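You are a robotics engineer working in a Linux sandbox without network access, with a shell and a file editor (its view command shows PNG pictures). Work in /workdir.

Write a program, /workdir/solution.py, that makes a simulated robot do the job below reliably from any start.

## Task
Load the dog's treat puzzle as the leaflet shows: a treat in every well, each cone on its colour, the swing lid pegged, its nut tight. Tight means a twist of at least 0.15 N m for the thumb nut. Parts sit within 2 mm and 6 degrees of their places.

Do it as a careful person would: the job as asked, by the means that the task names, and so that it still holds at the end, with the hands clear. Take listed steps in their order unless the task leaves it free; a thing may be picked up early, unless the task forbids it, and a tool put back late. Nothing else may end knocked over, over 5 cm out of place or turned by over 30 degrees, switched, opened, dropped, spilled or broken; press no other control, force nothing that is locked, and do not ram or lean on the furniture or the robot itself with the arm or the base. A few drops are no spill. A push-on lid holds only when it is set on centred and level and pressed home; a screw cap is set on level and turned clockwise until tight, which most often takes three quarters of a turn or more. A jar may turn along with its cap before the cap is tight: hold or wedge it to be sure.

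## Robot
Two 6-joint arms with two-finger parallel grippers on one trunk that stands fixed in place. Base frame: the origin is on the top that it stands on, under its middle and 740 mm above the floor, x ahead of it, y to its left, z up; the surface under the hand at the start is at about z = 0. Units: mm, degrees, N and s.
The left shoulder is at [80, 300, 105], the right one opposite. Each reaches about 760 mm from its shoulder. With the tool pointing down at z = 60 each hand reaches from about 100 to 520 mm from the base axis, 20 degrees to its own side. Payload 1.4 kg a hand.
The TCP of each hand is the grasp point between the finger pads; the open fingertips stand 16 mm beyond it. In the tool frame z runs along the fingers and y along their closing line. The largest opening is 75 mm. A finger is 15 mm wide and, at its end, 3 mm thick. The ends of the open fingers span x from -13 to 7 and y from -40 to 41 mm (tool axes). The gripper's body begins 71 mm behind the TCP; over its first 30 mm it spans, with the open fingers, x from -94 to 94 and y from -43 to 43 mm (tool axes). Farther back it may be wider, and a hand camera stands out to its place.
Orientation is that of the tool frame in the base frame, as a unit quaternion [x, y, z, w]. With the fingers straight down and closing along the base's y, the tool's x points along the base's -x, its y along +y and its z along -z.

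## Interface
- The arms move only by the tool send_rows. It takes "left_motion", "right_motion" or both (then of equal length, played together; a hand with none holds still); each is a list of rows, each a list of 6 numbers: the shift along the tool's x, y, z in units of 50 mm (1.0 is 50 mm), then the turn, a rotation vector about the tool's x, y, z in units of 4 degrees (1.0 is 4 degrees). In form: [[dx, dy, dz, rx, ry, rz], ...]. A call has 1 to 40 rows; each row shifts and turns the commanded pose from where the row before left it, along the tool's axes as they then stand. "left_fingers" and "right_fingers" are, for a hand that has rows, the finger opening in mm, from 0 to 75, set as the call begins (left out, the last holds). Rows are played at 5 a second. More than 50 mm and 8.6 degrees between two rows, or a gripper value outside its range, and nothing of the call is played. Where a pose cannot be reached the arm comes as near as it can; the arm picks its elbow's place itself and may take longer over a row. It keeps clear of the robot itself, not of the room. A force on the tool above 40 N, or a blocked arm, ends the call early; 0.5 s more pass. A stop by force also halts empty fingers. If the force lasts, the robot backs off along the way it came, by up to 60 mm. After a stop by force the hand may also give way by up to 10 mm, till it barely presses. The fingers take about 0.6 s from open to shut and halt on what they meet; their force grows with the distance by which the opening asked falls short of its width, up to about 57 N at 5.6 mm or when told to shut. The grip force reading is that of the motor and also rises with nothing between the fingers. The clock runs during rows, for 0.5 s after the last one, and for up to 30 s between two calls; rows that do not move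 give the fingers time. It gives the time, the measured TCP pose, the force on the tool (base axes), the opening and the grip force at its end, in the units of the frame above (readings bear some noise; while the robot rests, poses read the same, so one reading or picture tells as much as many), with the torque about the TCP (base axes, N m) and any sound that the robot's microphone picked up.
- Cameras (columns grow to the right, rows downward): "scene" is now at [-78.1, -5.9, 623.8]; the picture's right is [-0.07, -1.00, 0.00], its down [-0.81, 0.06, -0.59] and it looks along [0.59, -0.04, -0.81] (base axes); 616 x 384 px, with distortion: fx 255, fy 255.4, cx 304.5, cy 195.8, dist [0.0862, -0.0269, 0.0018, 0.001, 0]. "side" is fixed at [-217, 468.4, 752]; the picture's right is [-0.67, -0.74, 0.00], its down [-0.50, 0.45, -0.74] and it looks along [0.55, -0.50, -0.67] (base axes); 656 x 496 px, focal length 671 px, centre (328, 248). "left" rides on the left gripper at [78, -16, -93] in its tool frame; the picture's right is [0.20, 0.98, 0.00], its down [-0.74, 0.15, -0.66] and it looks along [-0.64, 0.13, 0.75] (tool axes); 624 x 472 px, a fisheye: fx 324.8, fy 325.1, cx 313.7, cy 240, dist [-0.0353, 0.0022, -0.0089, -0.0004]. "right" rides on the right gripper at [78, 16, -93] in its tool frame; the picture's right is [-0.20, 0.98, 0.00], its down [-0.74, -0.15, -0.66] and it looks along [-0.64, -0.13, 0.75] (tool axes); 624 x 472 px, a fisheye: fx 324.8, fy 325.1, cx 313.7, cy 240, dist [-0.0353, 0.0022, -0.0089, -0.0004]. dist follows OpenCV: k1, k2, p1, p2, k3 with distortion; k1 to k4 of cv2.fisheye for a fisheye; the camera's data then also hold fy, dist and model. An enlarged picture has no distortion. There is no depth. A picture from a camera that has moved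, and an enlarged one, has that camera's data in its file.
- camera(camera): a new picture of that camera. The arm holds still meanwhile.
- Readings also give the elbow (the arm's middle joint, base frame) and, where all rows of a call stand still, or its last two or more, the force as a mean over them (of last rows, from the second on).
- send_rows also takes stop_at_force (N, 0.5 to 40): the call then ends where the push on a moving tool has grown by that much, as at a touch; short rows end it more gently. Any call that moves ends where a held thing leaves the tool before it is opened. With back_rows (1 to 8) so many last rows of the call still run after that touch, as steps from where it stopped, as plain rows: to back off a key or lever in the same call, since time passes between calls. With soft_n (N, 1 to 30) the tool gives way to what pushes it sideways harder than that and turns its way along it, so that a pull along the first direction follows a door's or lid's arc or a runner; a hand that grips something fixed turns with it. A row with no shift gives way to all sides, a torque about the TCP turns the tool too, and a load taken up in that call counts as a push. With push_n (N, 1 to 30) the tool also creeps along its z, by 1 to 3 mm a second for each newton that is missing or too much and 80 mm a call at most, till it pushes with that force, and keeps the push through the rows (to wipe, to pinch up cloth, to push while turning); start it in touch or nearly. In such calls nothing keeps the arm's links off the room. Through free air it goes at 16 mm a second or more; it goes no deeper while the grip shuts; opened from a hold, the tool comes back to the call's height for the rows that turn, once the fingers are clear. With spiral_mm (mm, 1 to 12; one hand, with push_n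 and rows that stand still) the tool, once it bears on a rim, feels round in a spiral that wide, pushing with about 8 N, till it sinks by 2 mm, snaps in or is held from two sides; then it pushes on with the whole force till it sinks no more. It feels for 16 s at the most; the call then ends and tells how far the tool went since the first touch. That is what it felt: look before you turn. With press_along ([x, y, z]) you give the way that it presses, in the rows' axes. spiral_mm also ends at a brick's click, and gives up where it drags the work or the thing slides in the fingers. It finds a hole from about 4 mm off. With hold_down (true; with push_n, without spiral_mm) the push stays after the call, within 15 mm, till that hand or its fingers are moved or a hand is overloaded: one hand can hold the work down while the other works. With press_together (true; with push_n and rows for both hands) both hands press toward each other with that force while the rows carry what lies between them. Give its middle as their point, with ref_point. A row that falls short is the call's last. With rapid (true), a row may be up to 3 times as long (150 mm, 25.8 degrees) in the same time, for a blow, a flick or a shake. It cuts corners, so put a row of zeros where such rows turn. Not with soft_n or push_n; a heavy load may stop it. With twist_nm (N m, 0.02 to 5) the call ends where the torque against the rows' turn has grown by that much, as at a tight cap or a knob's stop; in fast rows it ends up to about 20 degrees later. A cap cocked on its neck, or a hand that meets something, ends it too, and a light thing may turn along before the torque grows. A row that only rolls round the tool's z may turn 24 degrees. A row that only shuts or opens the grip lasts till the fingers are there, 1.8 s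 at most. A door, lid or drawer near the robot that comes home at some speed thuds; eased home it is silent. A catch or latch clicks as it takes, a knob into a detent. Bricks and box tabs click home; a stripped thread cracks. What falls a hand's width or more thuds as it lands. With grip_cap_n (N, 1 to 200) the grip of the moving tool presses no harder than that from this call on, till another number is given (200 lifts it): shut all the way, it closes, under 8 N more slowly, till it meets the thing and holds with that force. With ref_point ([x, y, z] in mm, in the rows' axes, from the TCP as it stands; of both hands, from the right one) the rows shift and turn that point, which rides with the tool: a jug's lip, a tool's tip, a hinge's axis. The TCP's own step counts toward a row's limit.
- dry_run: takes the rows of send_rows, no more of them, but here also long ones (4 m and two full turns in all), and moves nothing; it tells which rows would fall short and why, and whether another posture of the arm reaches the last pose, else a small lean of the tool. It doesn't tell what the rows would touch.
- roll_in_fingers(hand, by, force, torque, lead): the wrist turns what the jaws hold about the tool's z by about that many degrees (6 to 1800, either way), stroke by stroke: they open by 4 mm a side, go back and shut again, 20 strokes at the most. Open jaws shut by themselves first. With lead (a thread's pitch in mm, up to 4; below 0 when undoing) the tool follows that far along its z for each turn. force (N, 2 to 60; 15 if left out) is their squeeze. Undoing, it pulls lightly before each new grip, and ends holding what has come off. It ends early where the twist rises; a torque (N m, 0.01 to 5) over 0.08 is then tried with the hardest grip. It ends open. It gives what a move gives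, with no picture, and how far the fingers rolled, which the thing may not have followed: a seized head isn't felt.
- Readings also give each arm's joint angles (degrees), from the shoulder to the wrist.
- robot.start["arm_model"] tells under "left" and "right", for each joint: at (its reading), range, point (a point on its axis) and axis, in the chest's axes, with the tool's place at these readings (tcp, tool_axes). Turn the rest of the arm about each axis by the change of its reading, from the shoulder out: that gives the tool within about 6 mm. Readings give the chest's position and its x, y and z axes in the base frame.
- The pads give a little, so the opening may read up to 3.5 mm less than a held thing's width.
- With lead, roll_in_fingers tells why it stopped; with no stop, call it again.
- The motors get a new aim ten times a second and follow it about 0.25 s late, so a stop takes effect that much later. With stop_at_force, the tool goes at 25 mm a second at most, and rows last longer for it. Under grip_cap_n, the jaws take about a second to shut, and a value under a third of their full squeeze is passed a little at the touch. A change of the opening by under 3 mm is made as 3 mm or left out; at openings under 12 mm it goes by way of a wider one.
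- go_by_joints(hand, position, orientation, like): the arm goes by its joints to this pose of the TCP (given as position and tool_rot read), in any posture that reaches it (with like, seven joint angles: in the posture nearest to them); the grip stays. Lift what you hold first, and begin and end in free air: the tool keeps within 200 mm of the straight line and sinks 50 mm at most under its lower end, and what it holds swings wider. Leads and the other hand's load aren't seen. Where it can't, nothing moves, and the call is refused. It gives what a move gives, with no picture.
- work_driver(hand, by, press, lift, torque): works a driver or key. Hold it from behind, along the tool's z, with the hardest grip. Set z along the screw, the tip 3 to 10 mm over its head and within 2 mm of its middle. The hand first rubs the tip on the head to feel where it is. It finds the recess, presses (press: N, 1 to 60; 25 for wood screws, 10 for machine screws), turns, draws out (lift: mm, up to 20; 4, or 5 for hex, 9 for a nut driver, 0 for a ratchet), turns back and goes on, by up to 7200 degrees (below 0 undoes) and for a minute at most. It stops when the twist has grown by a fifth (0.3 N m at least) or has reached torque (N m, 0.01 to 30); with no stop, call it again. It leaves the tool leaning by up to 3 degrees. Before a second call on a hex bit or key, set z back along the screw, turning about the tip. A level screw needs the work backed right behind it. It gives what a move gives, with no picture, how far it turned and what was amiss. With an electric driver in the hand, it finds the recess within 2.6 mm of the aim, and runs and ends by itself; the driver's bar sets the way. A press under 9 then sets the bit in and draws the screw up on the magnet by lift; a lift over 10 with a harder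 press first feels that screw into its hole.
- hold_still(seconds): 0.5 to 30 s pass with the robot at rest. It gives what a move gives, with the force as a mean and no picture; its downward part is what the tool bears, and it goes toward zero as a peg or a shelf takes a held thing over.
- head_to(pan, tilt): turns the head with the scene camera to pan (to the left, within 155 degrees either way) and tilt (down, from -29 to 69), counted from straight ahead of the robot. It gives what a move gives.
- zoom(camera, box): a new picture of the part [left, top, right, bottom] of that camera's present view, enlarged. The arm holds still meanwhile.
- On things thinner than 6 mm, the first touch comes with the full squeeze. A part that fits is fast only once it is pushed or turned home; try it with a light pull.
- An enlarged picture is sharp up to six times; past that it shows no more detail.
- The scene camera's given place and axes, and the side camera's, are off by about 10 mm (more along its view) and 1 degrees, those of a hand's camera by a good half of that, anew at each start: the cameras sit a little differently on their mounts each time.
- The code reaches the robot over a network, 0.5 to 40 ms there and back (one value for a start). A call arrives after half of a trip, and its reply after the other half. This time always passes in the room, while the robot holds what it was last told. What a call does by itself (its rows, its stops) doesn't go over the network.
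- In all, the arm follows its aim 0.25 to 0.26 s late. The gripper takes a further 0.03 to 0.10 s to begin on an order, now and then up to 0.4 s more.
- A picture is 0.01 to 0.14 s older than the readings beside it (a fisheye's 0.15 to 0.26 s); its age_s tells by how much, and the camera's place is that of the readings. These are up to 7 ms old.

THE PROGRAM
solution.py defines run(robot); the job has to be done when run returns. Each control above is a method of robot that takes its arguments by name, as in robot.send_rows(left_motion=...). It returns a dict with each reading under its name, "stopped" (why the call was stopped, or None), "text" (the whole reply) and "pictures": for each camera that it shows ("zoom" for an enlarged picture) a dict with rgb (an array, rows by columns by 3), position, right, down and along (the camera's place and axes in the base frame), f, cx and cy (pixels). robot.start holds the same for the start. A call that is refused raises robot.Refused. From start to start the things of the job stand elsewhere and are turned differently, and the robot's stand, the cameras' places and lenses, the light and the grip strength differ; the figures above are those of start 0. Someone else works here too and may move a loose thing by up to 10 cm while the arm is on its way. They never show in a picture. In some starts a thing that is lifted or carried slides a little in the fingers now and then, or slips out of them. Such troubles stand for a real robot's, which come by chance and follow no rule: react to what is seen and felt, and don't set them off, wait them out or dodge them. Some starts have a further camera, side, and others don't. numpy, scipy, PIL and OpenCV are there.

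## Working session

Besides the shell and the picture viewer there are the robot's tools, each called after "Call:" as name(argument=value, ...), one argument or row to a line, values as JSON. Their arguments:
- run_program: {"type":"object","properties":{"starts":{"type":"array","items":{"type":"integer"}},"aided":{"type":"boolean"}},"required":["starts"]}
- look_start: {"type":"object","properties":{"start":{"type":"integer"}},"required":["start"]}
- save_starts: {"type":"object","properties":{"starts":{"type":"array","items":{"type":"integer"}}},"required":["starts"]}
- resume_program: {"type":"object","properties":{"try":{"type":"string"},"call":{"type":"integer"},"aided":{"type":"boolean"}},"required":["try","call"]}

Start 0 reads:
time_s: 0.0
left_position: [397.2, 296.1, 104.9]
left_tool_rot: [0.0, 1.0, -0.004, -0.011]
left_ft_force: [-0.9, 0.8, -0.4]
left_moment: [0.0, 0.03, 0.01]
left_gripper_width: 74.9
left_grasp_force: 0.1
left_joint angles: [0.4, 25.6, 0.0, 78.0, 77.6, 89.5, 0.4]
left_elbow: [194.0, 299.2, 342.9]
right_position: [399.1, -296.4, 121.6]
right_tool_rot: [0.0, 1.0, 0.003, -0.005]
right_ft_force: [0.6, 0.0, 0.1]
right_moment: [-0.02, 0.0, 0.02]
right_gripper_width: 74.9
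right_grasp_force: 0.0
right_joint angles: [0.4, 25.6, 0.0, 74.1, 81.0, 89.6, 0.4]
right_elbow: [193.9, -298.9, 343.0]
chest position: [0.1, -0.0, 104.9]
chest axes: [[1.0, 0.0, 0.0], [0.0, 1.0, 0.0], [0.0, 0.0, 1.0]]
head pan, tilt: [-4.2, 53.9]
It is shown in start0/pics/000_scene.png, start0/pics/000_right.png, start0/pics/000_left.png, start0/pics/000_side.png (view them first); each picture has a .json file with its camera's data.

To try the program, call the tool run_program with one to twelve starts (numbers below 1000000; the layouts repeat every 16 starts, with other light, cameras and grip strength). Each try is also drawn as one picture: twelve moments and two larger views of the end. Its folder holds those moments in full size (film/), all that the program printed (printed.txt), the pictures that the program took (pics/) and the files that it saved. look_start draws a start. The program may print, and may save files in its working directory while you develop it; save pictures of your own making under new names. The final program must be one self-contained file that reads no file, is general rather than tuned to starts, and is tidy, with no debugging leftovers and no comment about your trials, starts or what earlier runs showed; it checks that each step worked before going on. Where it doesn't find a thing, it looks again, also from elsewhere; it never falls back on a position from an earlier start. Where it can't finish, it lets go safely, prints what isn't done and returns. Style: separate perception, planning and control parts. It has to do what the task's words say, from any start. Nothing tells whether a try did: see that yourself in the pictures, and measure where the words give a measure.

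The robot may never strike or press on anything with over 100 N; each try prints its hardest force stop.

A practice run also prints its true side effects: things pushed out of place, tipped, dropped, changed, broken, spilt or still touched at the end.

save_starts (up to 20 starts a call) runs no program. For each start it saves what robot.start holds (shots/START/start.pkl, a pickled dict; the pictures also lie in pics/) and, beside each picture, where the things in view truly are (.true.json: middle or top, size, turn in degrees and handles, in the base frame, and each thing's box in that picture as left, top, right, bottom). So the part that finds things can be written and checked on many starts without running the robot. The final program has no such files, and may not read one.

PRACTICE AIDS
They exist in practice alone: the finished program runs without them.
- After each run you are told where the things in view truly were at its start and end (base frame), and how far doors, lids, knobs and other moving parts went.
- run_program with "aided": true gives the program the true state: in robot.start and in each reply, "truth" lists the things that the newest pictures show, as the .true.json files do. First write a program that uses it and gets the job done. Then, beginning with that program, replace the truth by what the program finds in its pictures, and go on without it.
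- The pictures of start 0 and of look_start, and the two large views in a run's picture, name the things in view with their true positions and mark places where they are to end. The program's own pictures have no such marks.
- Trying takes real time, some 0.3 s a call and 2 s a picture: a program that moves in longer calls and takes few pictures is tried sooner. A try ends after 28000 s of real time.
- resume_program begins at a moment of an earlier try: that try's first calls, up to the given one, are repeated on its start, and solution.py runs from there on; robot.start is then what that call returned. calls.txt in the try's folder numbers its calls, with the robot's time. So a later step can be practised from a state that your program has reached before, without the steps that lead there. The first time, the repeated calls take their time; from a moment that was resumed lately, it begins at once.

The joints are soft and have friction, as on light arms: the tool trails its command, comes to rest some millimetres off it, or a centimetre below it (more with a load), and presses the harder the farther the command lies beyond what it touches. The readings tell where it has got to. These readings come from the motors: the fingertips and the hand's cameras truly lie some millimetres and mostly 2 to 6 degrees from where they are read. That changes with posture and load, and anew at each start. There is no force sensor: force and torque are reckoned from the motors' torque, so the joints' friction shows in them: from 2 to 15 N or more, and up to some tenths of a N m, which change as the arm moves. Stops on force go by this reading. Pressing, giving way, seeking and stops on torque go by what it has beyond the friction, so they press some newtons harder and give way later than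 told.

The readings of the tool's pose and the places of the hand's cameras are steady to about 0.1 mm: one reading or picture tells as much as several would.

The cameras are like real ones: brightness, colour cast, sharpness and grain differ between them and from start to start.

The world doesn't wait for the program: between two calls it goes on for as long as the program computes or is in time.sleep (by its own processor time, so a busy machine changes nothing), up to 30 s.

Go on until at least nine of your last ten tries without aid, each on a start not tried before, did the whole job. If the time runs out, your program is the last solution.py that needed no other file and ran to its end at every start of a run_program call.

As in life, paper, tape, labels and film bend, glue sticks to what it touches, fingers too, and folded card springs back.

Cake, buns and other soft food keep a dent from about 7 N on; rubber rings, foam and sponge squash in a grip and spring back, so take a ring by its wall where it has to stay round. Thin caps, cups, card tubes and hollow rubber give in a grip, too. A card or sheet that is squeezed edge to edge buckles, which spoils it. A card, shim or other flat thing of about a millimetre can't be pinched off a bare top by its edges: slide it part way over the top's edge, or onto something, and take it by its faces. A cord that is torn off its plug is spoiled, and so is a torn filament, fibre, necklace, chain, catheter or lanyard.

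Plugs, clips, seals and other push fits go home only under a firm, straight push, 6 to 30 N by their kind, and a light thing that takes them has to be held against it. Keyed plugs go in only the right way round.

```bash
cd /workdir; ls -laR . | head -50; nproc; free -g; python3 -c "import cv2, scipy, numpy; print(cv2.__version__, scipy.__version__, numpy.__version__)"; for f in start0/pics/*.json; do echo $f; cat $f; echo; done
```

```text
.:
total 16
drwxr-xr-x  4 agent agent 4096 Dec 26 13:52 .
drwxr-xr-x 22 root  root  4096 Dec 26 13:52 ..
drwxr-xr-x  2 agent agent 4096 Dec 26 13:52 pics
drwxr-xr-x  3 agent agent 4096 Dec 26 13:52 start0

./pics:
total 8
drwxr-xr-x 2 agent agent 4096 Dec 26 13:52 .
drwxr-xr-x 4 agent agent 4096 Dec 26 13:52 ..

./start0:
total 12
drwxr-xr-x 3 agent agent 4096 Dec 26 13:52 .
drwxr-xr-x 4 agent agent 4096 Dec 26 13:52 ..
drwxr-xr-x 2 agent agent 4096 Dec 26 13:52 pics

./start0/pics:
total 1720
drwxr-xr-x 2 agent agent   4096 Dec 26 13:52 .
drwxr-xr-x 3 agent agent   4096 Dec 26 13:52 ..
-rw-r--r-- 1 agent agent    272 Jan  1  1970 000_left.json
-rw-r--r-- 1 agent agent 371774 Jan  1  1970 000_left.png
-rw-r--r-- 1 agent agent    275 Jan  1  1970 000_right.json
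-rw-r--r-- 1 agent agent 380413 Jan  1  1970 000_right.png
-rw-r--r-- 1 agent agent    271 Jan  1  1970 000_scene.json
-rw-r--r-- 1 agent agent 386638 Jan  1  1970 000_scene.png
-rw-r--r-- 1 agent agent    197 Jan  1  1970 000_side.json
-rw-r--r-- 1 agent agent 591370 Jan  1  1970 000_side.png
2
               total        used        free      shared  buff/cache   available
Mem:               3           0           3           0           0           3
Swap:              0           0           0
4.12.0 1.16.1 2.3.5
start0/pics/000_left.json
{"position": [322.3, 280.9, 200.0], "right": [-0.2017, 0.9795, -0.0027], "down": [0.7524, 0.1568, 0.6398], "along": [0.627, 0.127, -0.7686], "f": 324.8, "cx": 313.7, "cy": 240.0, "fy": 325.1, "dist": [-0.0353, 0.0022, -0.0089, -0.0004], "model": "fisheye", "age_s": 0.247}
start0/pics/000_right.json
{"position": [322.6, -280.2, 216.0], "right": [0.2029, 0.9792, 0.0047], "down": [0.7455, -0.1576, 0.6476], "along": [0.6349, -0.1279, -0.7619], "f": 324.8, "cx": 313.7, "cy": 240.0, "fy": 325.1, "dist": [-0.0353, 0.0022, -0.0089, -0.0004], "model": "fisheye", "age_s": 0.202}
start0/pics/000_scene.json
{"position": [-78.1, -5.9, 623.8], "right": [-0.0724, -0.9974, 0.0], "down": [-0.8058, 0.0585, -0.5892], "along": [0.5877, -0.0427, -0.808], "f": 255.0, "cx": 304.5, "cy": 195.8, "fy": 255.4, "dist": [0.0862, -0.0269, 0.0018, 0.001, 0], "model": "radial", "age_s": 0.031}
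start0/pics/000_side.json
{"position": [-217.0, 468.4, 752.0], "right": [-0.6709, -0.7415, 0.0], "down": [-0.4987, 0.4512, -0.7401], "along": [0.5488, -0.4965, -0.6725], "f": 671.4, "cx": 328.0, "cy": 248.0, "age_s": 0.111}
```

View /workdir/start0/pics/000_scene.png

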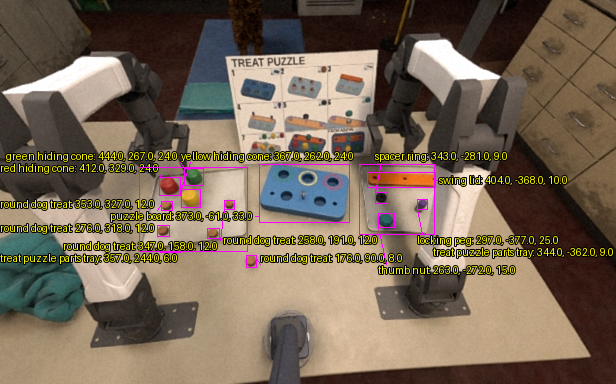

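View /workdir/start0/pics/000_right.png

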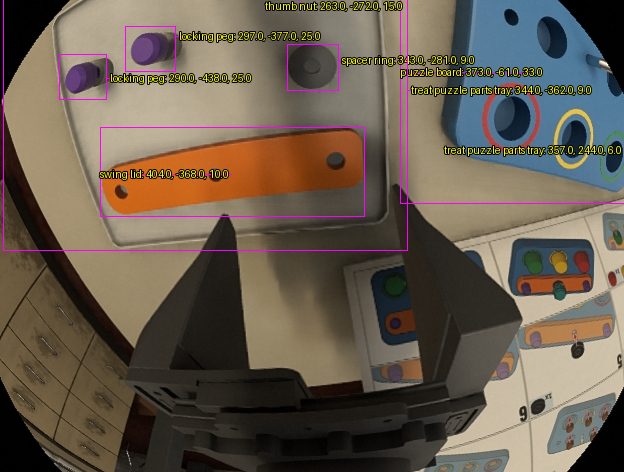

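View /workdir/start0/pics/000_left.png

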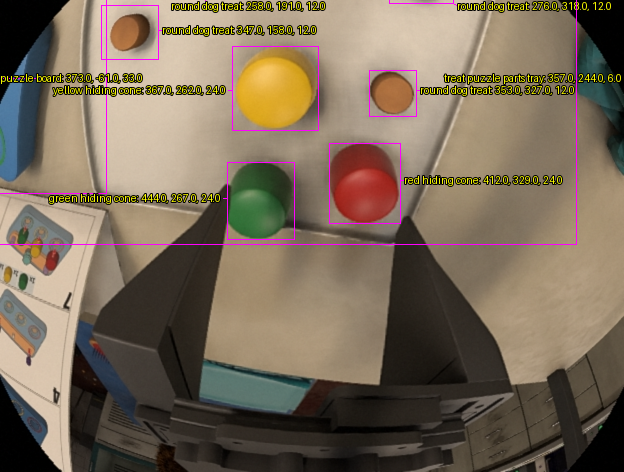

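View /workdir/start0/pics/000_side.png

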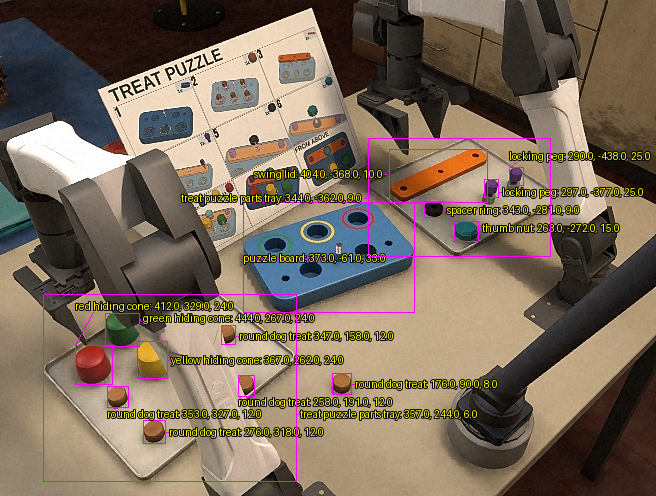

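Call:
save_starts(
  starts=[0,1,2,3,4,5,6,7,8,9,10,11,12,13,14,15],
)

```text
shots/0: start.pkl, pics/000_scene.true.json, pics/000_right.true.json, pics/000_left.true.json, pics/000_side.true.json
shots/1: start.pkl, pics/000_scene.true.json, pics/000_right.true.json, pics/000_left.true.json, pics/000_side.true.json
shots/2: start.pkl, pics/000_scene.true.json, pics/000_right.true.json, pics/000_left.true.json, pics/000_side.true.json
shots/3: start.pkl, pics/000_scene.true.json, pics/000_right.true.json, pics/000_left.true.json, pics/000_side.true.json
shots/4: start.pkl, pics/000_scene.true.json, pics/000_right.true.json, pics/000_left.true.json, pics/000_side.true.json
shots/5: start.pkl, pics/000_scene.true.json, pics/000_right.true.json, pics/000_left.true.json, pics/000_side.true.json
shots/6: start.pkl, pics/000_scene.true.json, pics/000_right.true.json, pics/000_left.true.json, pics/000_side.true.json
shots/7: start.pkl, pics/000_scene.true.json, pics/000_right.true.json, pics/000_left.true.json, pics/000_side.true.json
shots/8: start.pkl, pics/000_scene.true.json, pics/000_right.true.json, pics/000_left.true.json, pics/000_side.true.json
shots/9: start.pkl, pics/000_scene.true.json, pics/000_right.true.json, pics/000_left.true.json, pics/000_side.true.json
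shots/10: start.pkl, pics/000_scene.true.json, pics/000_right.true.json, pics/000_left.true.json, pics/000_side.true.json
shots/11: start.pkl, pics/000_scene.true.json, pics/000_right.true.json, pics/000_left.true.json, pics/000_side.true.json
shots/12: start.pkl, pics/000_scene.true.json, pics/000_right.true.json, pics/000_left.true.json, pics/000_side.true.json
shots/13: start.pkl, pics/000_scene.true.json, pics/000_right.true.json, pics/000_left.true.json, pics/000_side.true.json
shots/14: start.pkl, pics/000_scene.true.json, pics/000_right.true.json, pics/000_left.true.json, pics/000_side.true.json
shots/15: start.pkl, pics/000_scene.true.json, pics/000_right.true.json, pics/000_left.true.json, pics/000_side.true.json
```

```bash
cd /workdir; cat > solution.py <<'EOF'
import numpy as np, pickle
def run(robot):
    s = robot.start
    print({k:(v if k!='pictures' else list(v)) for k,v in s.items()})
    print(dir(robot))
    r = robot.zoom(camera="scene", box=[220,45,390,165])
    print(r['text'])
    print({k:v for k,v in r['pictures']['zoom'].items() if k!='rgb'}, r['pictures']['zoom']['rgb'].shape)
    for box in ([225,60,305,115],[295,60,385,115],[225,100,305,165],[295,100,385,165],[255,160,355,228]):
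        robot.zoom(camera="scene", box=box)
    for box in ([95,10,375,250],[240,190,420,320],[380,130,540,260]):
        robot.zoom(camera="side", box=box)
EOF
```

```text
(no output)
```

Call:
run_program(
  starts=[0],
  aided=true,
)

```text
start 0: the program ran to its end; ended at 0 s after 9 calls; force stops 0; side effects: none; picture: runs/002_start0/film.png
truly, at the start (base frame, mm): puzzle board middle [373.0, -61.0, 33.0], turned 75.0 degrees; round dog treat middle [276.0, 318.0, 12.0], turned -85.0 degrees; round dog treat middle [176.0, 90.0, 8.0], turned 75.0 degrees; round dog treat middle [258.0, 191.0, 12.0], turned 173.0 degrees; round dog treat middle [347.0, 158.0, 12.0], turned -3.0 degrees; round dog treat middle [353.0, 327.0, 12.0], turned 6.0 degrees; red hiding cone middle [412.0, 329.0, 24.0], turned -85.0 degrees; yellow hiding cone middle [367.0, 262.0, 24.0], turned -87.0 degrees; green hiding cone middle [444.0, 267.0, 24.0], turned -180.0 degrees; swing lid middle [404.0, -368.0, 10.0], turned -96.0 degrees; spacer ring middle [343.0, -281.0, 9.0], turned -96.0 degrees; locking peg middle [297.0, -377.0, 25.0], turned -96.0 degrees; locking peg middle [290.0, -438.0, 25.0], turned -96.0 degrees; thumb nut middle [263.0, -272.0, 15.0], turned 110.0 degrees; treat puzzle parts tray middle [357.0, 244.0, 6.0], turned -85.0 degrees; treat puzzle parts tray middle [344.0, -362.0, 9.0], turned -96.0 degrees
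truly, at the end (base frame, mm): puzzle board middle [373.0, -61.0, 33.0], turned 75.0 degrees; round dog treat middle [276.0, 318.0, 12.0], turned -85.0 degrees; round dog treat middle [176.0, 90.0, 8.0], turned 75.0 degrees; round dog treat middle [258.0, 191.0, 12.0], turned 173.0 degrees; round dog treat middle [347.0, 158.0, 12.0], turned -3.0 degrees; round dog treat middle [353.0, 327.0, 12.0], turned 6.0 degrees; red hiding cone middle [412.0, 329.0, 24.0], turned -85.0 degrees; yellow hiding cone middle [367.0, 262.0, 24.0], turned -87.0 degrees; green hiding cone middle [444.0, 267.0, 24.0], turned -180.0 degrees; swing lid middle [404.0, -368.0, 10.0], turned -96.0 degrees; spacer ring middle [343.0, -281.0, 9.0], turned -96.0 degrees; locking peg middle [297.0, -377.0, 25.0], turned -96.0 degrees; locking peg middle [290.0, -438.0, 25.0], turned -96.0 degrees; thumb nut middle [263.0, -272.0, 15.0], turned 110.0 degrees; treat puzzle parts tray middle [357.0, 244.0, 6.0], turned -85.0 degrees; treat puzzle parts tray middle [344.0, -362.0, 9.0], turned -96.0 degrees
5.0]}, {'name': 'treat puzzle parts tray', 'centre': [357.0, 244.0, 6.0], 'size': [260.0, 240.0, 12.0], 'yaw': -85.0, 'tilt': 0, 'foot_top_z': [0.0, 12.0]}, {'name': 'treat puzzle parts tray', 'centre': [344.0, -362.0, 9.0], 'size': [260.0, 240.0, 18.0], 'yaw': -96.0, 'tilt': 0, 'foot_top_z': [0.0, 18.0]}], 'pictures': ['scene', 'right', 'left', 'side'], 'arm_model': {'left': {'at': [0.4, 25.56, 0.0, 77.99, 77.63, 89.54, 0.36], 'range': [[-148.0, 173.0], [-88.0, 118.0], [0.0, 0.0], [2.0, 175.0], [-88.0, 88.0], [2.0, 178.0], [-118.0, 118.0]], 'point': [[60.0, 300.0, -40.9], [80.0, 299.8, 0.0], [80.0, 299.8, 0.0], [193.9, 299.0, 238.2], [446.1, 297.3, 239.1], [484.1, 297.1, 164.3], [443.9, 297.1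, 129.8]], 'axis': [[0.0, 0.0, -1.0], [0.0069, 1.0, 0.0], [0.0, 0.0, 0.0], [0.0069, 1.0, 0.0], [0.0069, 1.0, 0.0], [0.9998, -0.0069, -0.0207], [0.0207, 0.0079, 0.9998]], 'slides': [False, False, False, False, False, False, False], 'tcp': [397.2, 296.0, -0.2], 'tool_axes': [[-0.9998, 0.0006, 0.0207], [0.0004, 1.0, -0.0079], [-0.0207, -0.0079, -0.9998]]}, 'right': {'at': [0.4, 25.55, 0.0, 74.05, 80.96, 89.63, 0.36], 'range': [[-148.0, 173.0], [-88.0, 118.0], [0.0, 0.0], [2.0, 175.0], [-88.0, 88.0], [2.0, 178.0], [-118.0, 118.0]], 'point': [[60.0, -300.0, -40.9], [80.0, -299.8, 0.0], [80.0, -299.8, 0.0], [193.9, -299.0, 238.2], [445.4, -297.3, 256.5], [484.2, -297.0, 182.1], [444.4, -297.1, 147.2]], 'axis': [[0.0, 0.0, 1.0], [-0.007, 1.0, 0.0], [0.0, 0.0, 0.0], [-0.007, 1.0, 0.0], [-0.007, 1.0, 0.0], [-0.9999, -0.007, 0.0098], [-0.0098, 0.0064, -0.9999]], 'slides': [False, False, False, False, False, False, False], 'tcp': [399.1, -296.3, 16.6], 'tool_axes': [[-1.0, -0.0007, 0.0098], [-0.0006, 1.0, 0.0064], [-0.0098, 0.0064, -0.9999]]}}}
['Refused', '__class__', '__delattr__', '__dict__', '__dir__', '__doc__', '__eq__', '__firstlineno__', '__format__', '__ge__', '__getattr__', '__getattribute__', '__getstate__', '__gt__', '__hash__', '__init__', '__init_subclass__', '__le__', '__lt__', '__module__', '__ne__', '__new__', '__reduce__', '__reduce_ex__', '__repr__', '__setattr__', '__sizeof__', '__static_attributes__', '__str__', '__subclasshook__', '__weakref__', '_answer', '_n', 'start']
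3.30 times; it has an f, cx and cy of its own
{'position': array([-78.1,  -5.9, 623.8]), 'right': array([-0.0724, -0.9974,  0.    ]), 'down': array([-0.8058,  0.0585, -0.5892]), 'along': array([ 0.5877, -0.0427, -0.808 ]), 'f': 840.7, 'cx': 306.6, 'cy': 485.4, 'age_s': 0.047} (385, 616, 3)
```

```bash
cd /workdir; ls -R runs/002_start0; cat runs/002_start0/printed.txt | head -c 5000; cat runs/002_start0/calls.txt; cat shots/0/pics/000_scene.true.json
```

```text
runs/002_start0:
calls.txt
film
film.png
pics
printed.txt
solution.py

runs/002_start0/film:
00_0s.png
01_0s.png
02_0s.png
03_0s.png
04_0s.png
05_0s.png
06_0s.png
07_0s.png
08_0s.png
09_0s.png
10_0s.png
11_0s.png

runs/002_start0/pics:
000_left.json
000_left.png
000_right.json
000_right.png
000_scene.json
000_scene.png
000_side.json
000_side.png
001_zoom.json
001_zoom.png
002_zoom.json
002_zoom.png
003_zoom.json
003_zoom.png
004_zoom.json
004_zoom.png
005_zoom.json
005_zoom.png
006_zoom.json
006_zoom.png
007_zoom.json
007_zoom.png
008_zoom.json
008_zoom.png
009_zoom.json
009_zoom.png
{'stopped': None, 'text': 'time_s: 0.0\nleft_position: [397.2, 296.1, 104.9]\nleft_tool_rot: [0.0, 1.0, -0.004, -0.011]\nleft_ft_force: [-0.9, 0.8, -0.4]\nleft_moment: [0.0, 0.03, 0.01]\nleft_gripper_width: 74.9\nleft_grasp_force: 0.1\nleft_joint angles: [0.4, 25.6, 0.0, 78.0, 77.6, 89.5, 0.4]\nleft_elbow: [194.0, 299.2, 342.9]\nright_position: [399.1, -296.4, 121.6]\nright_tool_rot: [0.0, 1.0, 0.003, -0.005]\nright_ft_force: [0.6, 0.0, 0.1]\nright_moment: [-0.02, 0.0, 0.02]\nright_gripper_width: 74.9\nright_grasp_force: 0.0\nright_joint angles: [0.4, 25.6, 0.0, 74.1, 81.0, 89.6, 0.4]\nright_elbow: [193.9, -298.9, 343.0]\nchest position: [0.1, -0.0, 104.9]\nchest axes: [[1.0, 0.0, 0.0], [0.0, 1.0, 0.0], [0.0, 0.0, 1.0]]\nhead pan,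 tilt: [-4.2, 53.9]', 'time_s': 0.0, 'left_position': [397.2, 296.1, 104.9], 'left_tool_rot': [0.0, 1.0, -0.004, -0.011], 'left_ft_force': [-0.9, 0.8, -0.4], 'left_moment': [0.0, 0.03, 0.01], 'left_gripper_width': 74.9, 'left_grasp_force': 0.1, 'left_joint angles': [0.4, 25.6, 0.0, 78.0, 77.6, 89.5, 0.4], 'left_elbow': [194.0, 299.2, 342.9], 'right_position': [399.1, -296.4, 121.6], 'right_tool_rot': [0.0, 1.0, 0.003, -0.005], 'right_ft_force': [0.6, 0.0, 0.1], 'right_moment': [-0.02, 0.0, 0.02], 'right_gripper_width': 74.9, 'right_grasp_force': 0.0, 'right_joint angles': [0.4, 25.6, 0.0, 74.1, 81.0, 89.6, 0.4], 'right_elbow': [193.9, -298.9, 343.0], 'chest position': [0.1, -0.0, 104.9], 'chest axes': [[1.0, 0.0, 0.0], [0.0, 1.0, 0.0], [0.0, 0.0, 1.0]], 'head pan, tilt': [-4.2, 53.9], 'truth': [{'name': 'puzzle board', 'centre': [373.0, -61.0, 33.0], 'size': [244.0, 156.0, 65.0], 'yaw': 75.0, 'tilt': 0, 'foot_top_z': [0.0, 65.0]}, {'name': 'round dog treat', 'centre': [276.0, 318.0, 12.0], 'size': [25.0, 25.0, 15.0], 'yaw': -85.0, 'tilt': 0, 'foot_top_z': [4.0, 19.0]}, {'name': 'round dog treat', 'centre': [176.0, 90.0, 8.0], 'size': [25.0, 25.0, 15.0], 'yaw': 75.0, 'tilt': 0, 'foot_top_z': [0.0, 15.0]}, {'name': 'round dog treat', 'centre': [258.0, 191.0, 12.0], 'size': [25.0, 25.0, 15.0], 'yaw': 173.0, 'tilt': 0, 'foot_top_z': [4.0, 19.0]}, {'name': 'round dog treat', 'centre': [347.0, 158.0, 12.0], 'size': [25.0, 25.0, 15.0], 'yaw': -3.0, 'tilt': 0, 'foot_top_z': [4.0, 19.0]}, {'name': 'round dog treat', 'centre': [353.0, 327.0, 12.0], 'size': [25.0, 25.0, 15.0], 'yaw': 6.0, 'tilt': 0, 'foot_top_z': [4.0, 19.0]}, {'name': 'red hiding cone', 'centre': [412.0, 329.0, 24.0], 'size': [44.0, 44.0, 40.0], 'yaw': -85.0, 'tilt': 0, 'foot_top_z': [4.0, 44.0]}, {'name': 'yellow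 hiding cone', 'centre': [367.0, 262.0, 24.0], 'size': [44.0, 44.0, 40.0], 'yaw': -87.0, 'tilt': 0, 'foot_top_z': [4.0, 44.0]}, {'name': 'green hiding cone', 'centre': [444.0, 267.0, 24.0], 'size': [44.0, 44.0, 40.0], 'yaw': -180.0, 'tilt': 0, 'foot_top_z': [4.0, 44.0]}, {'name': 'swing lid', 'centre': [404.0, -368.0, 10.0], 'size': [220.0, 45.0, 11.0], 'yaw': -96.0, 'tilt': 0, 'foot_top_z': [4.0, 15.0]}, {'name': 'spacer ring', 'centre': [343.0, -281.0, 9.0], 'size': [32.0, 32.0, 10.0], 'yaw': -96.0, 'tilt': 0, 'foot_top_z': [4.0, 14.0]}, {'name': 'locking peg', 'centre': [297.0, -377.0, 25.0], 'size': [22.0, 22.0, 42.0], 'yaw': -96.0, 'tilt': 0, 'foot_top_z': [4.0, 46.0]}, {'name': 'locking peg', 'centre': [290.0, -438.0, 25.0], 'size': [22.0, 22.0, 42.0], 'yaw': -96.0, 'tilt': 0, 'foot_top_z': [4.0, 46.0]}, {'name': 'thumb nut', 'centre': [263.0, -272.0, 15.0], 'size': [40.0, 40.0, 21.0], 'yaw': 110.0, 'tilt': 0, 'foot_top_z': [4.0, 25.0]}, {'name': 'treat puzzle parts tray', 'centre': [357.0, 244.0, 6.0], 'size': [260.0, 240.0, 12.0], 'yaw': -85.0, 'tilt': 0, 'foot_top_z': [0.0, 12.0]}, {'name': 'treat puzzle parts tray', 'centre': [344.0, -362.0, 9.0], 'size': [260.0, 240.0, 18.0], 'yaw': -96.0, 'tilt': 0, 'foot_top_z': [0.0, 18.0]}], 'pictures': ['scene', 'right', 'left', 'side'], 'arm_model': {'left': {'at': [0.4, 25.56, 0.0, 77.99, 77.63, 89.54, 0.36], 'range': [[-148.0, 173.0], [-88.0, 118.0], [0.0, 0.0], [2.0, 175.0], [-88.0, 88.0], [2.0, 178.0], [-118.0, 118.0]], 'point': [[60.0, 300.0, -40.9], [80.0, 299.8, 0.0], [80.0, 299.8, 0.0], [193.9, 299.0, 238.2], [446.1, 297.3, 239.1], [484.1, 297.1, 164.3], [443.9, 297.1, 129.8]], 'axis': [[0.0, 0.0, -1.0], [0.0069, 1.0, 0.0], [0.0, 0.0, 0.0], [0.0069, 1.0, 0.0], [0.0069, 1.0, 0.0], [0.9998, -0.0069, -0.0207], [0.0207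, 0.0079, 0.9998]], 'slides': [False, False, False, False, False, False, False], 'tcp': [397.2, 296.0, -0.2], 'tool_axes': [[-0.9998, 0.0006, 0.0207], [0.0004, 1.0, -0.0079], [-0.0207, -0.0079, -0.9998]]}, 'right': {'at': [0.4, 25.55, 0.0, 74.05, 80.96, 89.63, 0.36], 'range': [[-148.0, 173.0], [-88.0, 118.0], [0.0, 0.0], [2.0, 175.0], [-88.0, 88.0], [2.0, 178.0], [-118.0, 118.0]], 'point': [[60.0, -300.0, -40.9], [80.0, -299.8, 0.0], [80.0, -299.8, 0.0], [193.9, -299.0, 238.2], [445.4, -297.3, 256.5], [484.2, -297.0, 182.1], [444.4, -297.1, 147.2]], 'axis': [[0.0, 0.0, 1.0], [-0.007, 1.0, 0.0], [0.0, 0.0, 0.0], [-0.007, 1.0, 0.0], [-0.007, 1.0, 0.01 0.1 s zoom
2 0.1 s zoom
3 0.1 s zoom
4 0.1 s zoom
5 0.1 s zoom
6 0.2 s zoom
7 0.2 s zoom
8 0.2 s zoom
9 0.2 s zoom
{"time_s": 0.0, "things": [{"name": "puzzle board", "centre": [373.0, -61.0, 33.0], "size": [244.0, 156.0, 65.0], "yaw": 75.0, "tilt": 0, "foot_top_z": [0.0, 65.0], "box": [259, 164, 349, 222]}, {"name": "round dog treat", "centre": [276.0, 318.0, 12.0], "size": [25.0, 25.0, 15.0], "yaw": -85.0, "tilt": 0, "foot_top_z": [4.0, 19.0], "box": [157, 225, 169, 236]}, {"name": "round dog treat", "centre": [176.0, 90.0, 8.0], "size": [25.0, 25.0, 15.0], "yaw": 75.0, "tilt": 0, "foot_top_z": [0.0, 15.0], "box": [246, 255, 256, 267]}, {"name": "round dog treat", "centre": [258.0, 191.0, 12.0], "size": [25.0, 25.0, 15.0], "yaw": 173.0, "tilt": 0, "foot_top_z": [4.0, 19.0], "box": [207, 228, 219, 238]}, {"name": "round dog treat", "centre": [347.0, 158.0, 12.0], "size": [25.0, 25.0, 15.0], "yaw": -3.0, "tilt": 0, "foot_top_z": [4.0, 19.0], "box": [224, 200, 234, 209]}, {"name": "round dog treat", "centre": [353.0, 327.0, 12.0], "size": [25.0, 25.0, 15.0], "yaw": 6.0, "tilt": 0, "foot_top_z": [4.0, 19.0], "box": [161, 201, 172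, 210]}, {"name": "red hiding cone", "centre": [412.0, 329.0, 24.0], "size": [44.0, 44.0, 40.0], "yaw": -85.0, "tilt": 0, "foot_top_z": [4.0, 44.0], "box": [159, 177, 180, 195]}, {"name": "yellow hiding cone", "centre": [367.0, 262.0, 24.0], "size": [44.0, 44.0, 40.0], "yaw": -87.0, "tilt": 0, "foot_top_z": [4.0, 44.0], "box": [181, 189, 200, 207]}, {"name": "green hiding cone", "centre": [444.0, 267.0, 24.0], "size": [44.0, 44.0, 40.0], "yaw": -180.0, "tilt": 0, "foot_top_z": [4.0, 44.0], "box": [184, 168, 203, 185]}, {"name": "swing lid", "centre": [404.0, -368.0, 10.0], "size": [220.0, 45.0, 11.0], "yaw": -96.0, "tilt": 0, "foot_top_z": [4.0, 15.0], "box": [367, 172, 435, 187]}, {"name": "spacer ring", "centre": [343.0, -281.0, 9.0], "size": [32.0, 32.0, 10.0], "yaw": -96.0, "tilt": 0, "foot_top_z": [4.0, 14.0], "box": [375, 192, 387, 203]}, {"name": "locking peg", "centre": [297.0, -377.0, 25.0], "size": [22.0, 22.0, 42.0], "yaw": -96.0, "tilt": 0, "foot_top_z": [4.0, 46.0], "box": [417, 199, 427, 209]}, {"name": "locking peg", "centre": [290.0, -438.0, 25.0], "size": [22.0, 22.0, 42.0], "yaw": -96.0, "tilt": 0, "foot_top_z": [4.0, 46.0]}, {"name": "thumb nut", "centre": [263.0, -272.0, 15.0], "size": [40.0, 40.0, 21.0], "yaw": 110.0, "tilt": 0, "foot_top_z": [4.0, 25.0], "box": [378, 213, 394, 227]}, {"name": "treat puzzle parts tray", "centre": [357.0, 244.0, 6.0], "size": [260.0, 240.0, 12.0], "yaw": -85.0, "tilt": 0, "foot_top_z": [0.0, 12.0], "box": [139, 167, 247, 251]}, {"name": "treat puzzle parts tray", "centre": [344.0, -362.0, 9.0], "size": [260.0, 240.0, 18.0], "yaw": -96.0, "tilt": 0, "foot_top_z": [0.0, 18.0], "box": [359, 164, 434, 234]}]}
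```

View /workdir/runs/002_start0/pics/001_zoom.png

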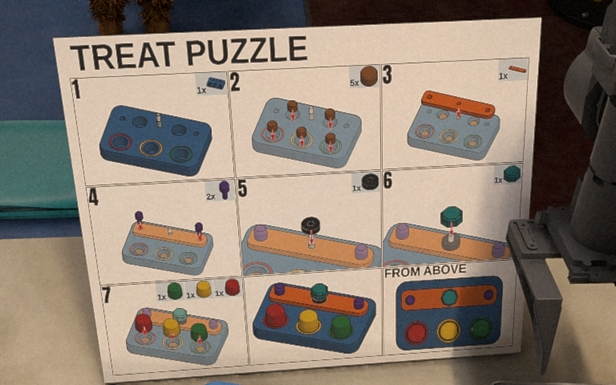

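```bash
cd /workdir; mkdir -p tmp; cat > montage.py <<'EOF'
import sys
from PIL import Image, ImageDraw
def montage(files, out, cols=2, scale=1.0):
    ims=[Image.open(f).convert('RGB') for f in files]
    ims=[i.resize((int(i.width*scale),int(i.height*scale)),Image.LANCZOS) if scale!=1 else i for i in ims]
    w=max(i.width for i in ims); h=max(i.height for i in ims)
    rows=(len(ims)+cols-1)//cols
    M=Image.new('RGB',(w*cols,h*rows))
    for k,i in enumerate(ims):
        ImageDraw.Draw(i).text((3,3),'/'.join(files[k].split('/')[-3:]).replace('pics/',''),fill=(255,255,0))
        M.paste(i,((k%cols)*w,(k//cols)*h))
    M.save(out)
if __name__=='__main__':
    montage(sys.argv[4:],sys.argv[1],int(sys.argv[2]),float(sys.argv[3]))
EOF
python3 montage.py tmp/m.png 2 1 runs/002_start0/pics/00[2-5]_zoom.png;python3 montage.py tmp/m2.png 2 1 runs/002_start0/pics/00[6-9]_zoom.png
```

```text
(no output)
```

View /workdir/tmp/m.png

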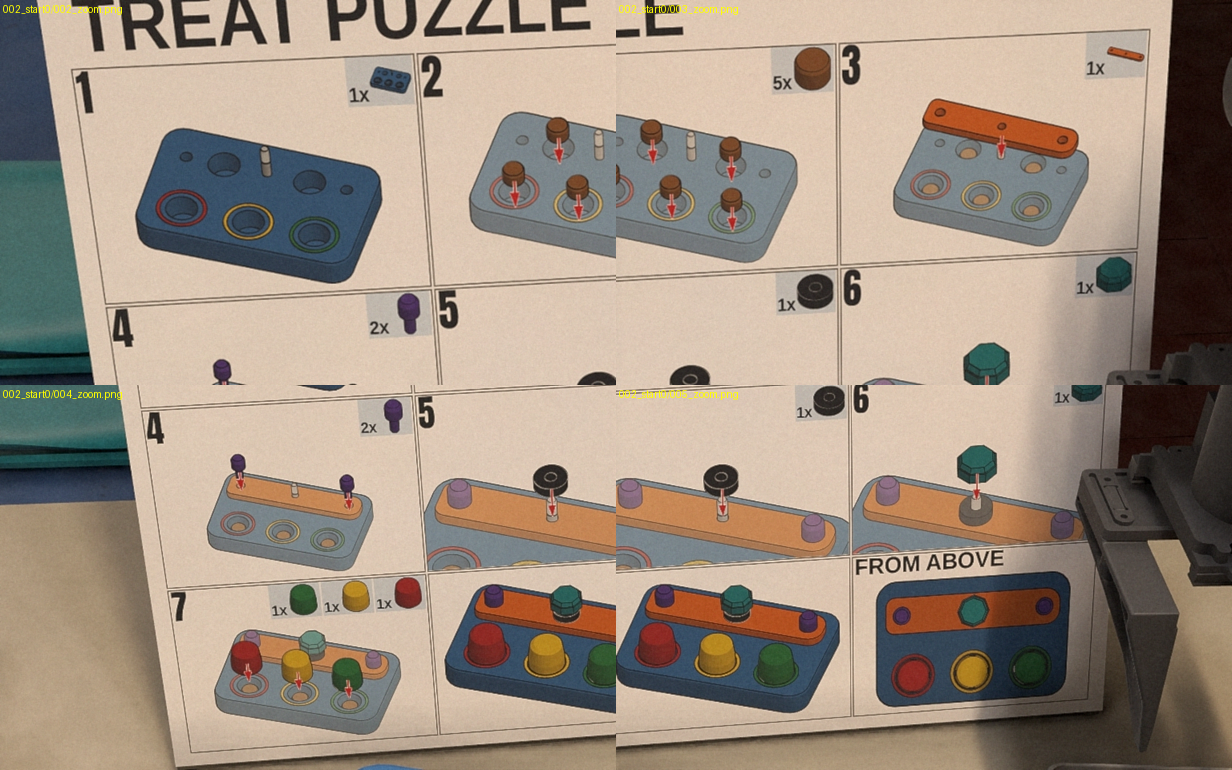

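View /workdir/tmp/m2.png

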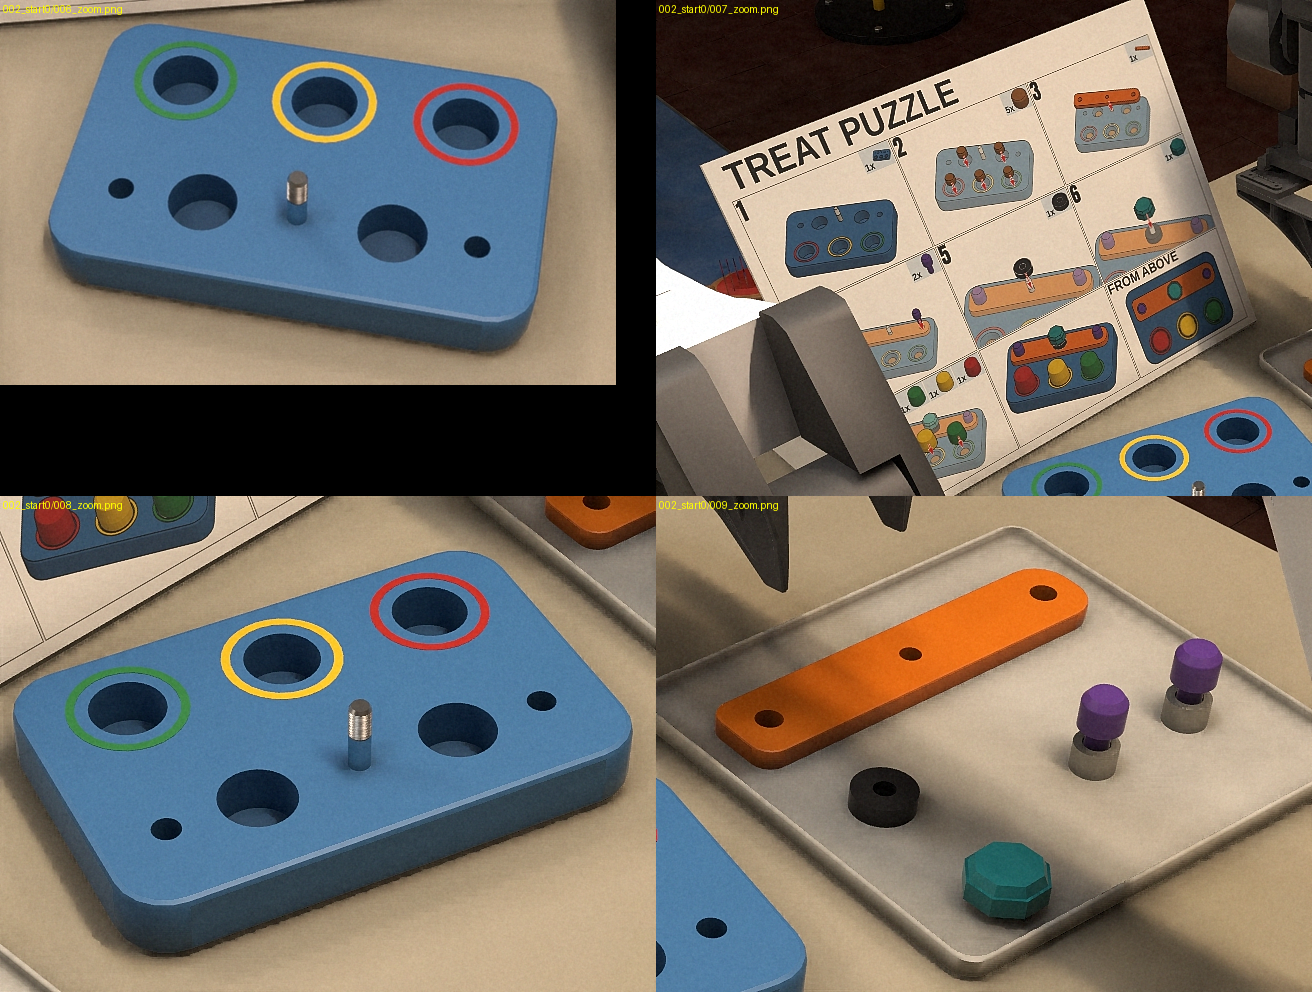

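```bash
cd /workdir; python3 montage.py tmp/m.png 3 1 shots/{1,2,3,4,5,6,7,8,9}/pics/000_scene.png;python3 montage.py tmp/m2.png 3 1 shots/{10,11,12,13,14,15}/pics/000_scene.png
python3 - <<'EOF'
import json,glob,pickle
for s in range(16):
    T={}
    for c in ('scene','side','left','right'):
        try:
            for t in json.load(open(f'shots/{s}/pics/000_{c}.true.json'))['things']:
                T[(t['name'],tuple(t['centre']))]=t
        except FileNotFoundError: pass
    st=pickle.load(open(f'shots/{s}/start.pkl','rb'))
    print('START',s,list(st['pictures']),st['left_position'],st['right_position'],st['head pan, tilt'],st['pictures']['scene']['position'], st['chest position'])
    seen=set()
    for k in sorted(T):
        t=T[k]
        print('  ',t['name'][:22],[int(x) for x in t['centre']],[int(x) for x in t['size']] if t['name'] not in seen else '',int(t['yaw']), t['foot_top_z'] if t['name'] not in seen else '',end=';')
        seen.add(t['name'])
    print()
EOF
```

```text
START 0 ['scene', 'right', 'left', 'side'] [397.2, 296.1, 104.9] [399.1, -296.4, 121.6] [-4.2, 53.9] [-78.1  -5.9 623.8] [0.1, -0.0, 104.9]
   green hiding cone [444, 267, 24] [44, 44, 40] -180 [4.0, 44.0];   locking peg [290, -438, 25] [22, 22, 42] -96 [4.0, 46.0];   locking peg [297, -377, 25]  -96 ;   puzzle board [373, -61, 33] [244, 156, 65] 75 [0.0, 65.0];   red hiding cone [412, 329, 24] [44, 44, 40] -85 [4.0, 44.0];   round dog treat [176, 90, 8] [25, 25, 15] 75 [0.0, 15.0];   round dog treat [258, 191, 12]  173 ;   round dog treat [276, 318, 12]  -85 ;   round dog treat [347, 158, 12]  -3 ;   round dog treat [353, 327, 12]  6 ;   spacer ring [343, -281, 9] [32, 32, 10] -96 [4.0, 14.0];   swing lid [404, -368, 10] [220, 45, 11] -96 [4.0, 15.0];   thumb nut [263, -272, 15] [40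, 40, 21] 110 [4.0, 25.0];   treat puzzle parts tra [344, -362, 9] [260, 240, 18] -96 [0.0, 18.0];   treat puzzle parts tra [357, 244, 6]  -85 ;   yellow hiding cone [367, 262, 24] [44, 44, 40] -87 [4.0, 44.0];
START 1 ['scene', 'right', 'left', 'side'] [398.0, 296.5, 124.1] [396.6, -296.4, 126.1] [13.3, 53.3] [-79.4  19.  624.6] [-0.0, -0.0, 105.0]
   green hiding cone [412, 305, 24] [44, 44, 40] -90 [4.0, 44.0];   locking peg [313, -288, 25] [22, 22, 42] -90 [4.0, 46.0];   locking peg [313, -226, 25]  -90 ;   puzzle board [381, 82, 33] [244, 156, 65] -78 [0.0, 65.0];   red hiding cone [336, 366, 24] [44, 44, 40] 128 [4.0, 44.0];   round dog treat [151, 400, 8] [25, 25, 15] 131 [0.0, 15.0];   round dog treat [273, 345, 12]  125 ;   round dog treat [279, 498, 12]  88 ;   round dog treat [322, 294, 12]  -38 ;   round dog treat [352, 487, 12]  90 ;   spacer ring [348, -127, 9] [32, 32, 10] -90 [4.0, 14.0];   swing lid [418, -207, 10] [220, 45, 11] -90 [4.0, 15.0];   thumb nut [222, -210, 13] [40, 40, 21] -130 [-4.0, 30.0];   treat puzzle parts tra [350, 385, 6] [260, 240, 12] -90 [0.0, 12.0];   treat puzzle parts tra [358, -207, 9]  -90 ;   yellow hiding cone [431, 393, 24] [44, 44, 40] 112 [4.0, 44.0];
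START 2 ['scene', 'right', 'left', 'side'] [398.2, 296.3, 110.1] [399.5, -296.5, 116.9] [8.0, 49.4] [-73.5  12.2 630.5] [-0.1, 0.0, 105.0]
   green hiding cone [365, 179, 24] [44, 44, 40] -33 [4.0, 44.0];   locking peg [302, -392, 25] [22, 22, 42] -90 [4.0, 46.0];   locking peg [302, -330, 25]  -90 ;   puzzle board [366, -10, 33] [244, 156, 65] 101 [0.0, 65.0];   red hiding cone [346, 377, 24] [44, 44, 40] -17 [4.0, 44.0];   round dog treat [220, 348, 8] [25, 25, 15] -95 [0.0, 15.0];   round dog treat [254, 173, 12]  -127 ;   round dog treat [290, 239, 12]  -58 ;   round dog treat [433, 182, 12]  166 ;   round dog treat [441, 381, 12]  -88 ;   spacer ring [338, -230, 9] [32, 32, 10] -90 [4.0, 14.0];   swing lid [408, -311, 10] [220, 45, 11] -90 [4.0, 15.0];   thumb nut [153, -168, 11] [40, 40, 21] -159 [0.0, 21.0];   treat puzzle parts tra [348, -310, 9] [260, 240, 18] -90 [0.0, 18.0];   treat puzzle parts tra [351, 279, 6]  -92 ;   yellow hiding cone [402, 277, 24] [44, 44, 40] 112 [4.0, 44.0];
START 3 ['scene', 'right', 'left', 'side'] [202.7, 519.5, 111.4] [398.7, -296.5, 119.1] [11.6, 54.1] [-79.8  16.4 623.5] [0.0, -0.2, 105.2]
   green hiding cone [445, 290, 24] [44, 44, 40] -13 [4.0, 44.0];   locking peg [310, -203, 25] [22, 22, 42] -89 [4.0, 46.0];   locking peg [311, -265, 25]  -89 ;   puzzle board [370, 92, 33] [244, 156, 65] -90 [0.0, 65.0];   red hiding cone [389, 493, 24] [44, 44, 40] 4 [4.0, 45.0];   round dog treat [175, 371, 8] [25, 25, 15] 159 [0.0, 15.0];   round dog treat [215, 431, 8]  146 ;   round dog treat [314, 455, 12]  101 ;   round dog treat [318, 394, 12]  158 ;   round dog treat [344, 327, 12]  167 ;   spacer ring [343, -103, 9] [32, 32, 10] -89 [4.0, 14.0];   swing lid [414, -181, 10] [220, 45, 11] -89 [4.0, 15.0];Traceback (most recent call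 last):
  File "<stdin>", line 14, in <module>
KeyError: 'size'
```

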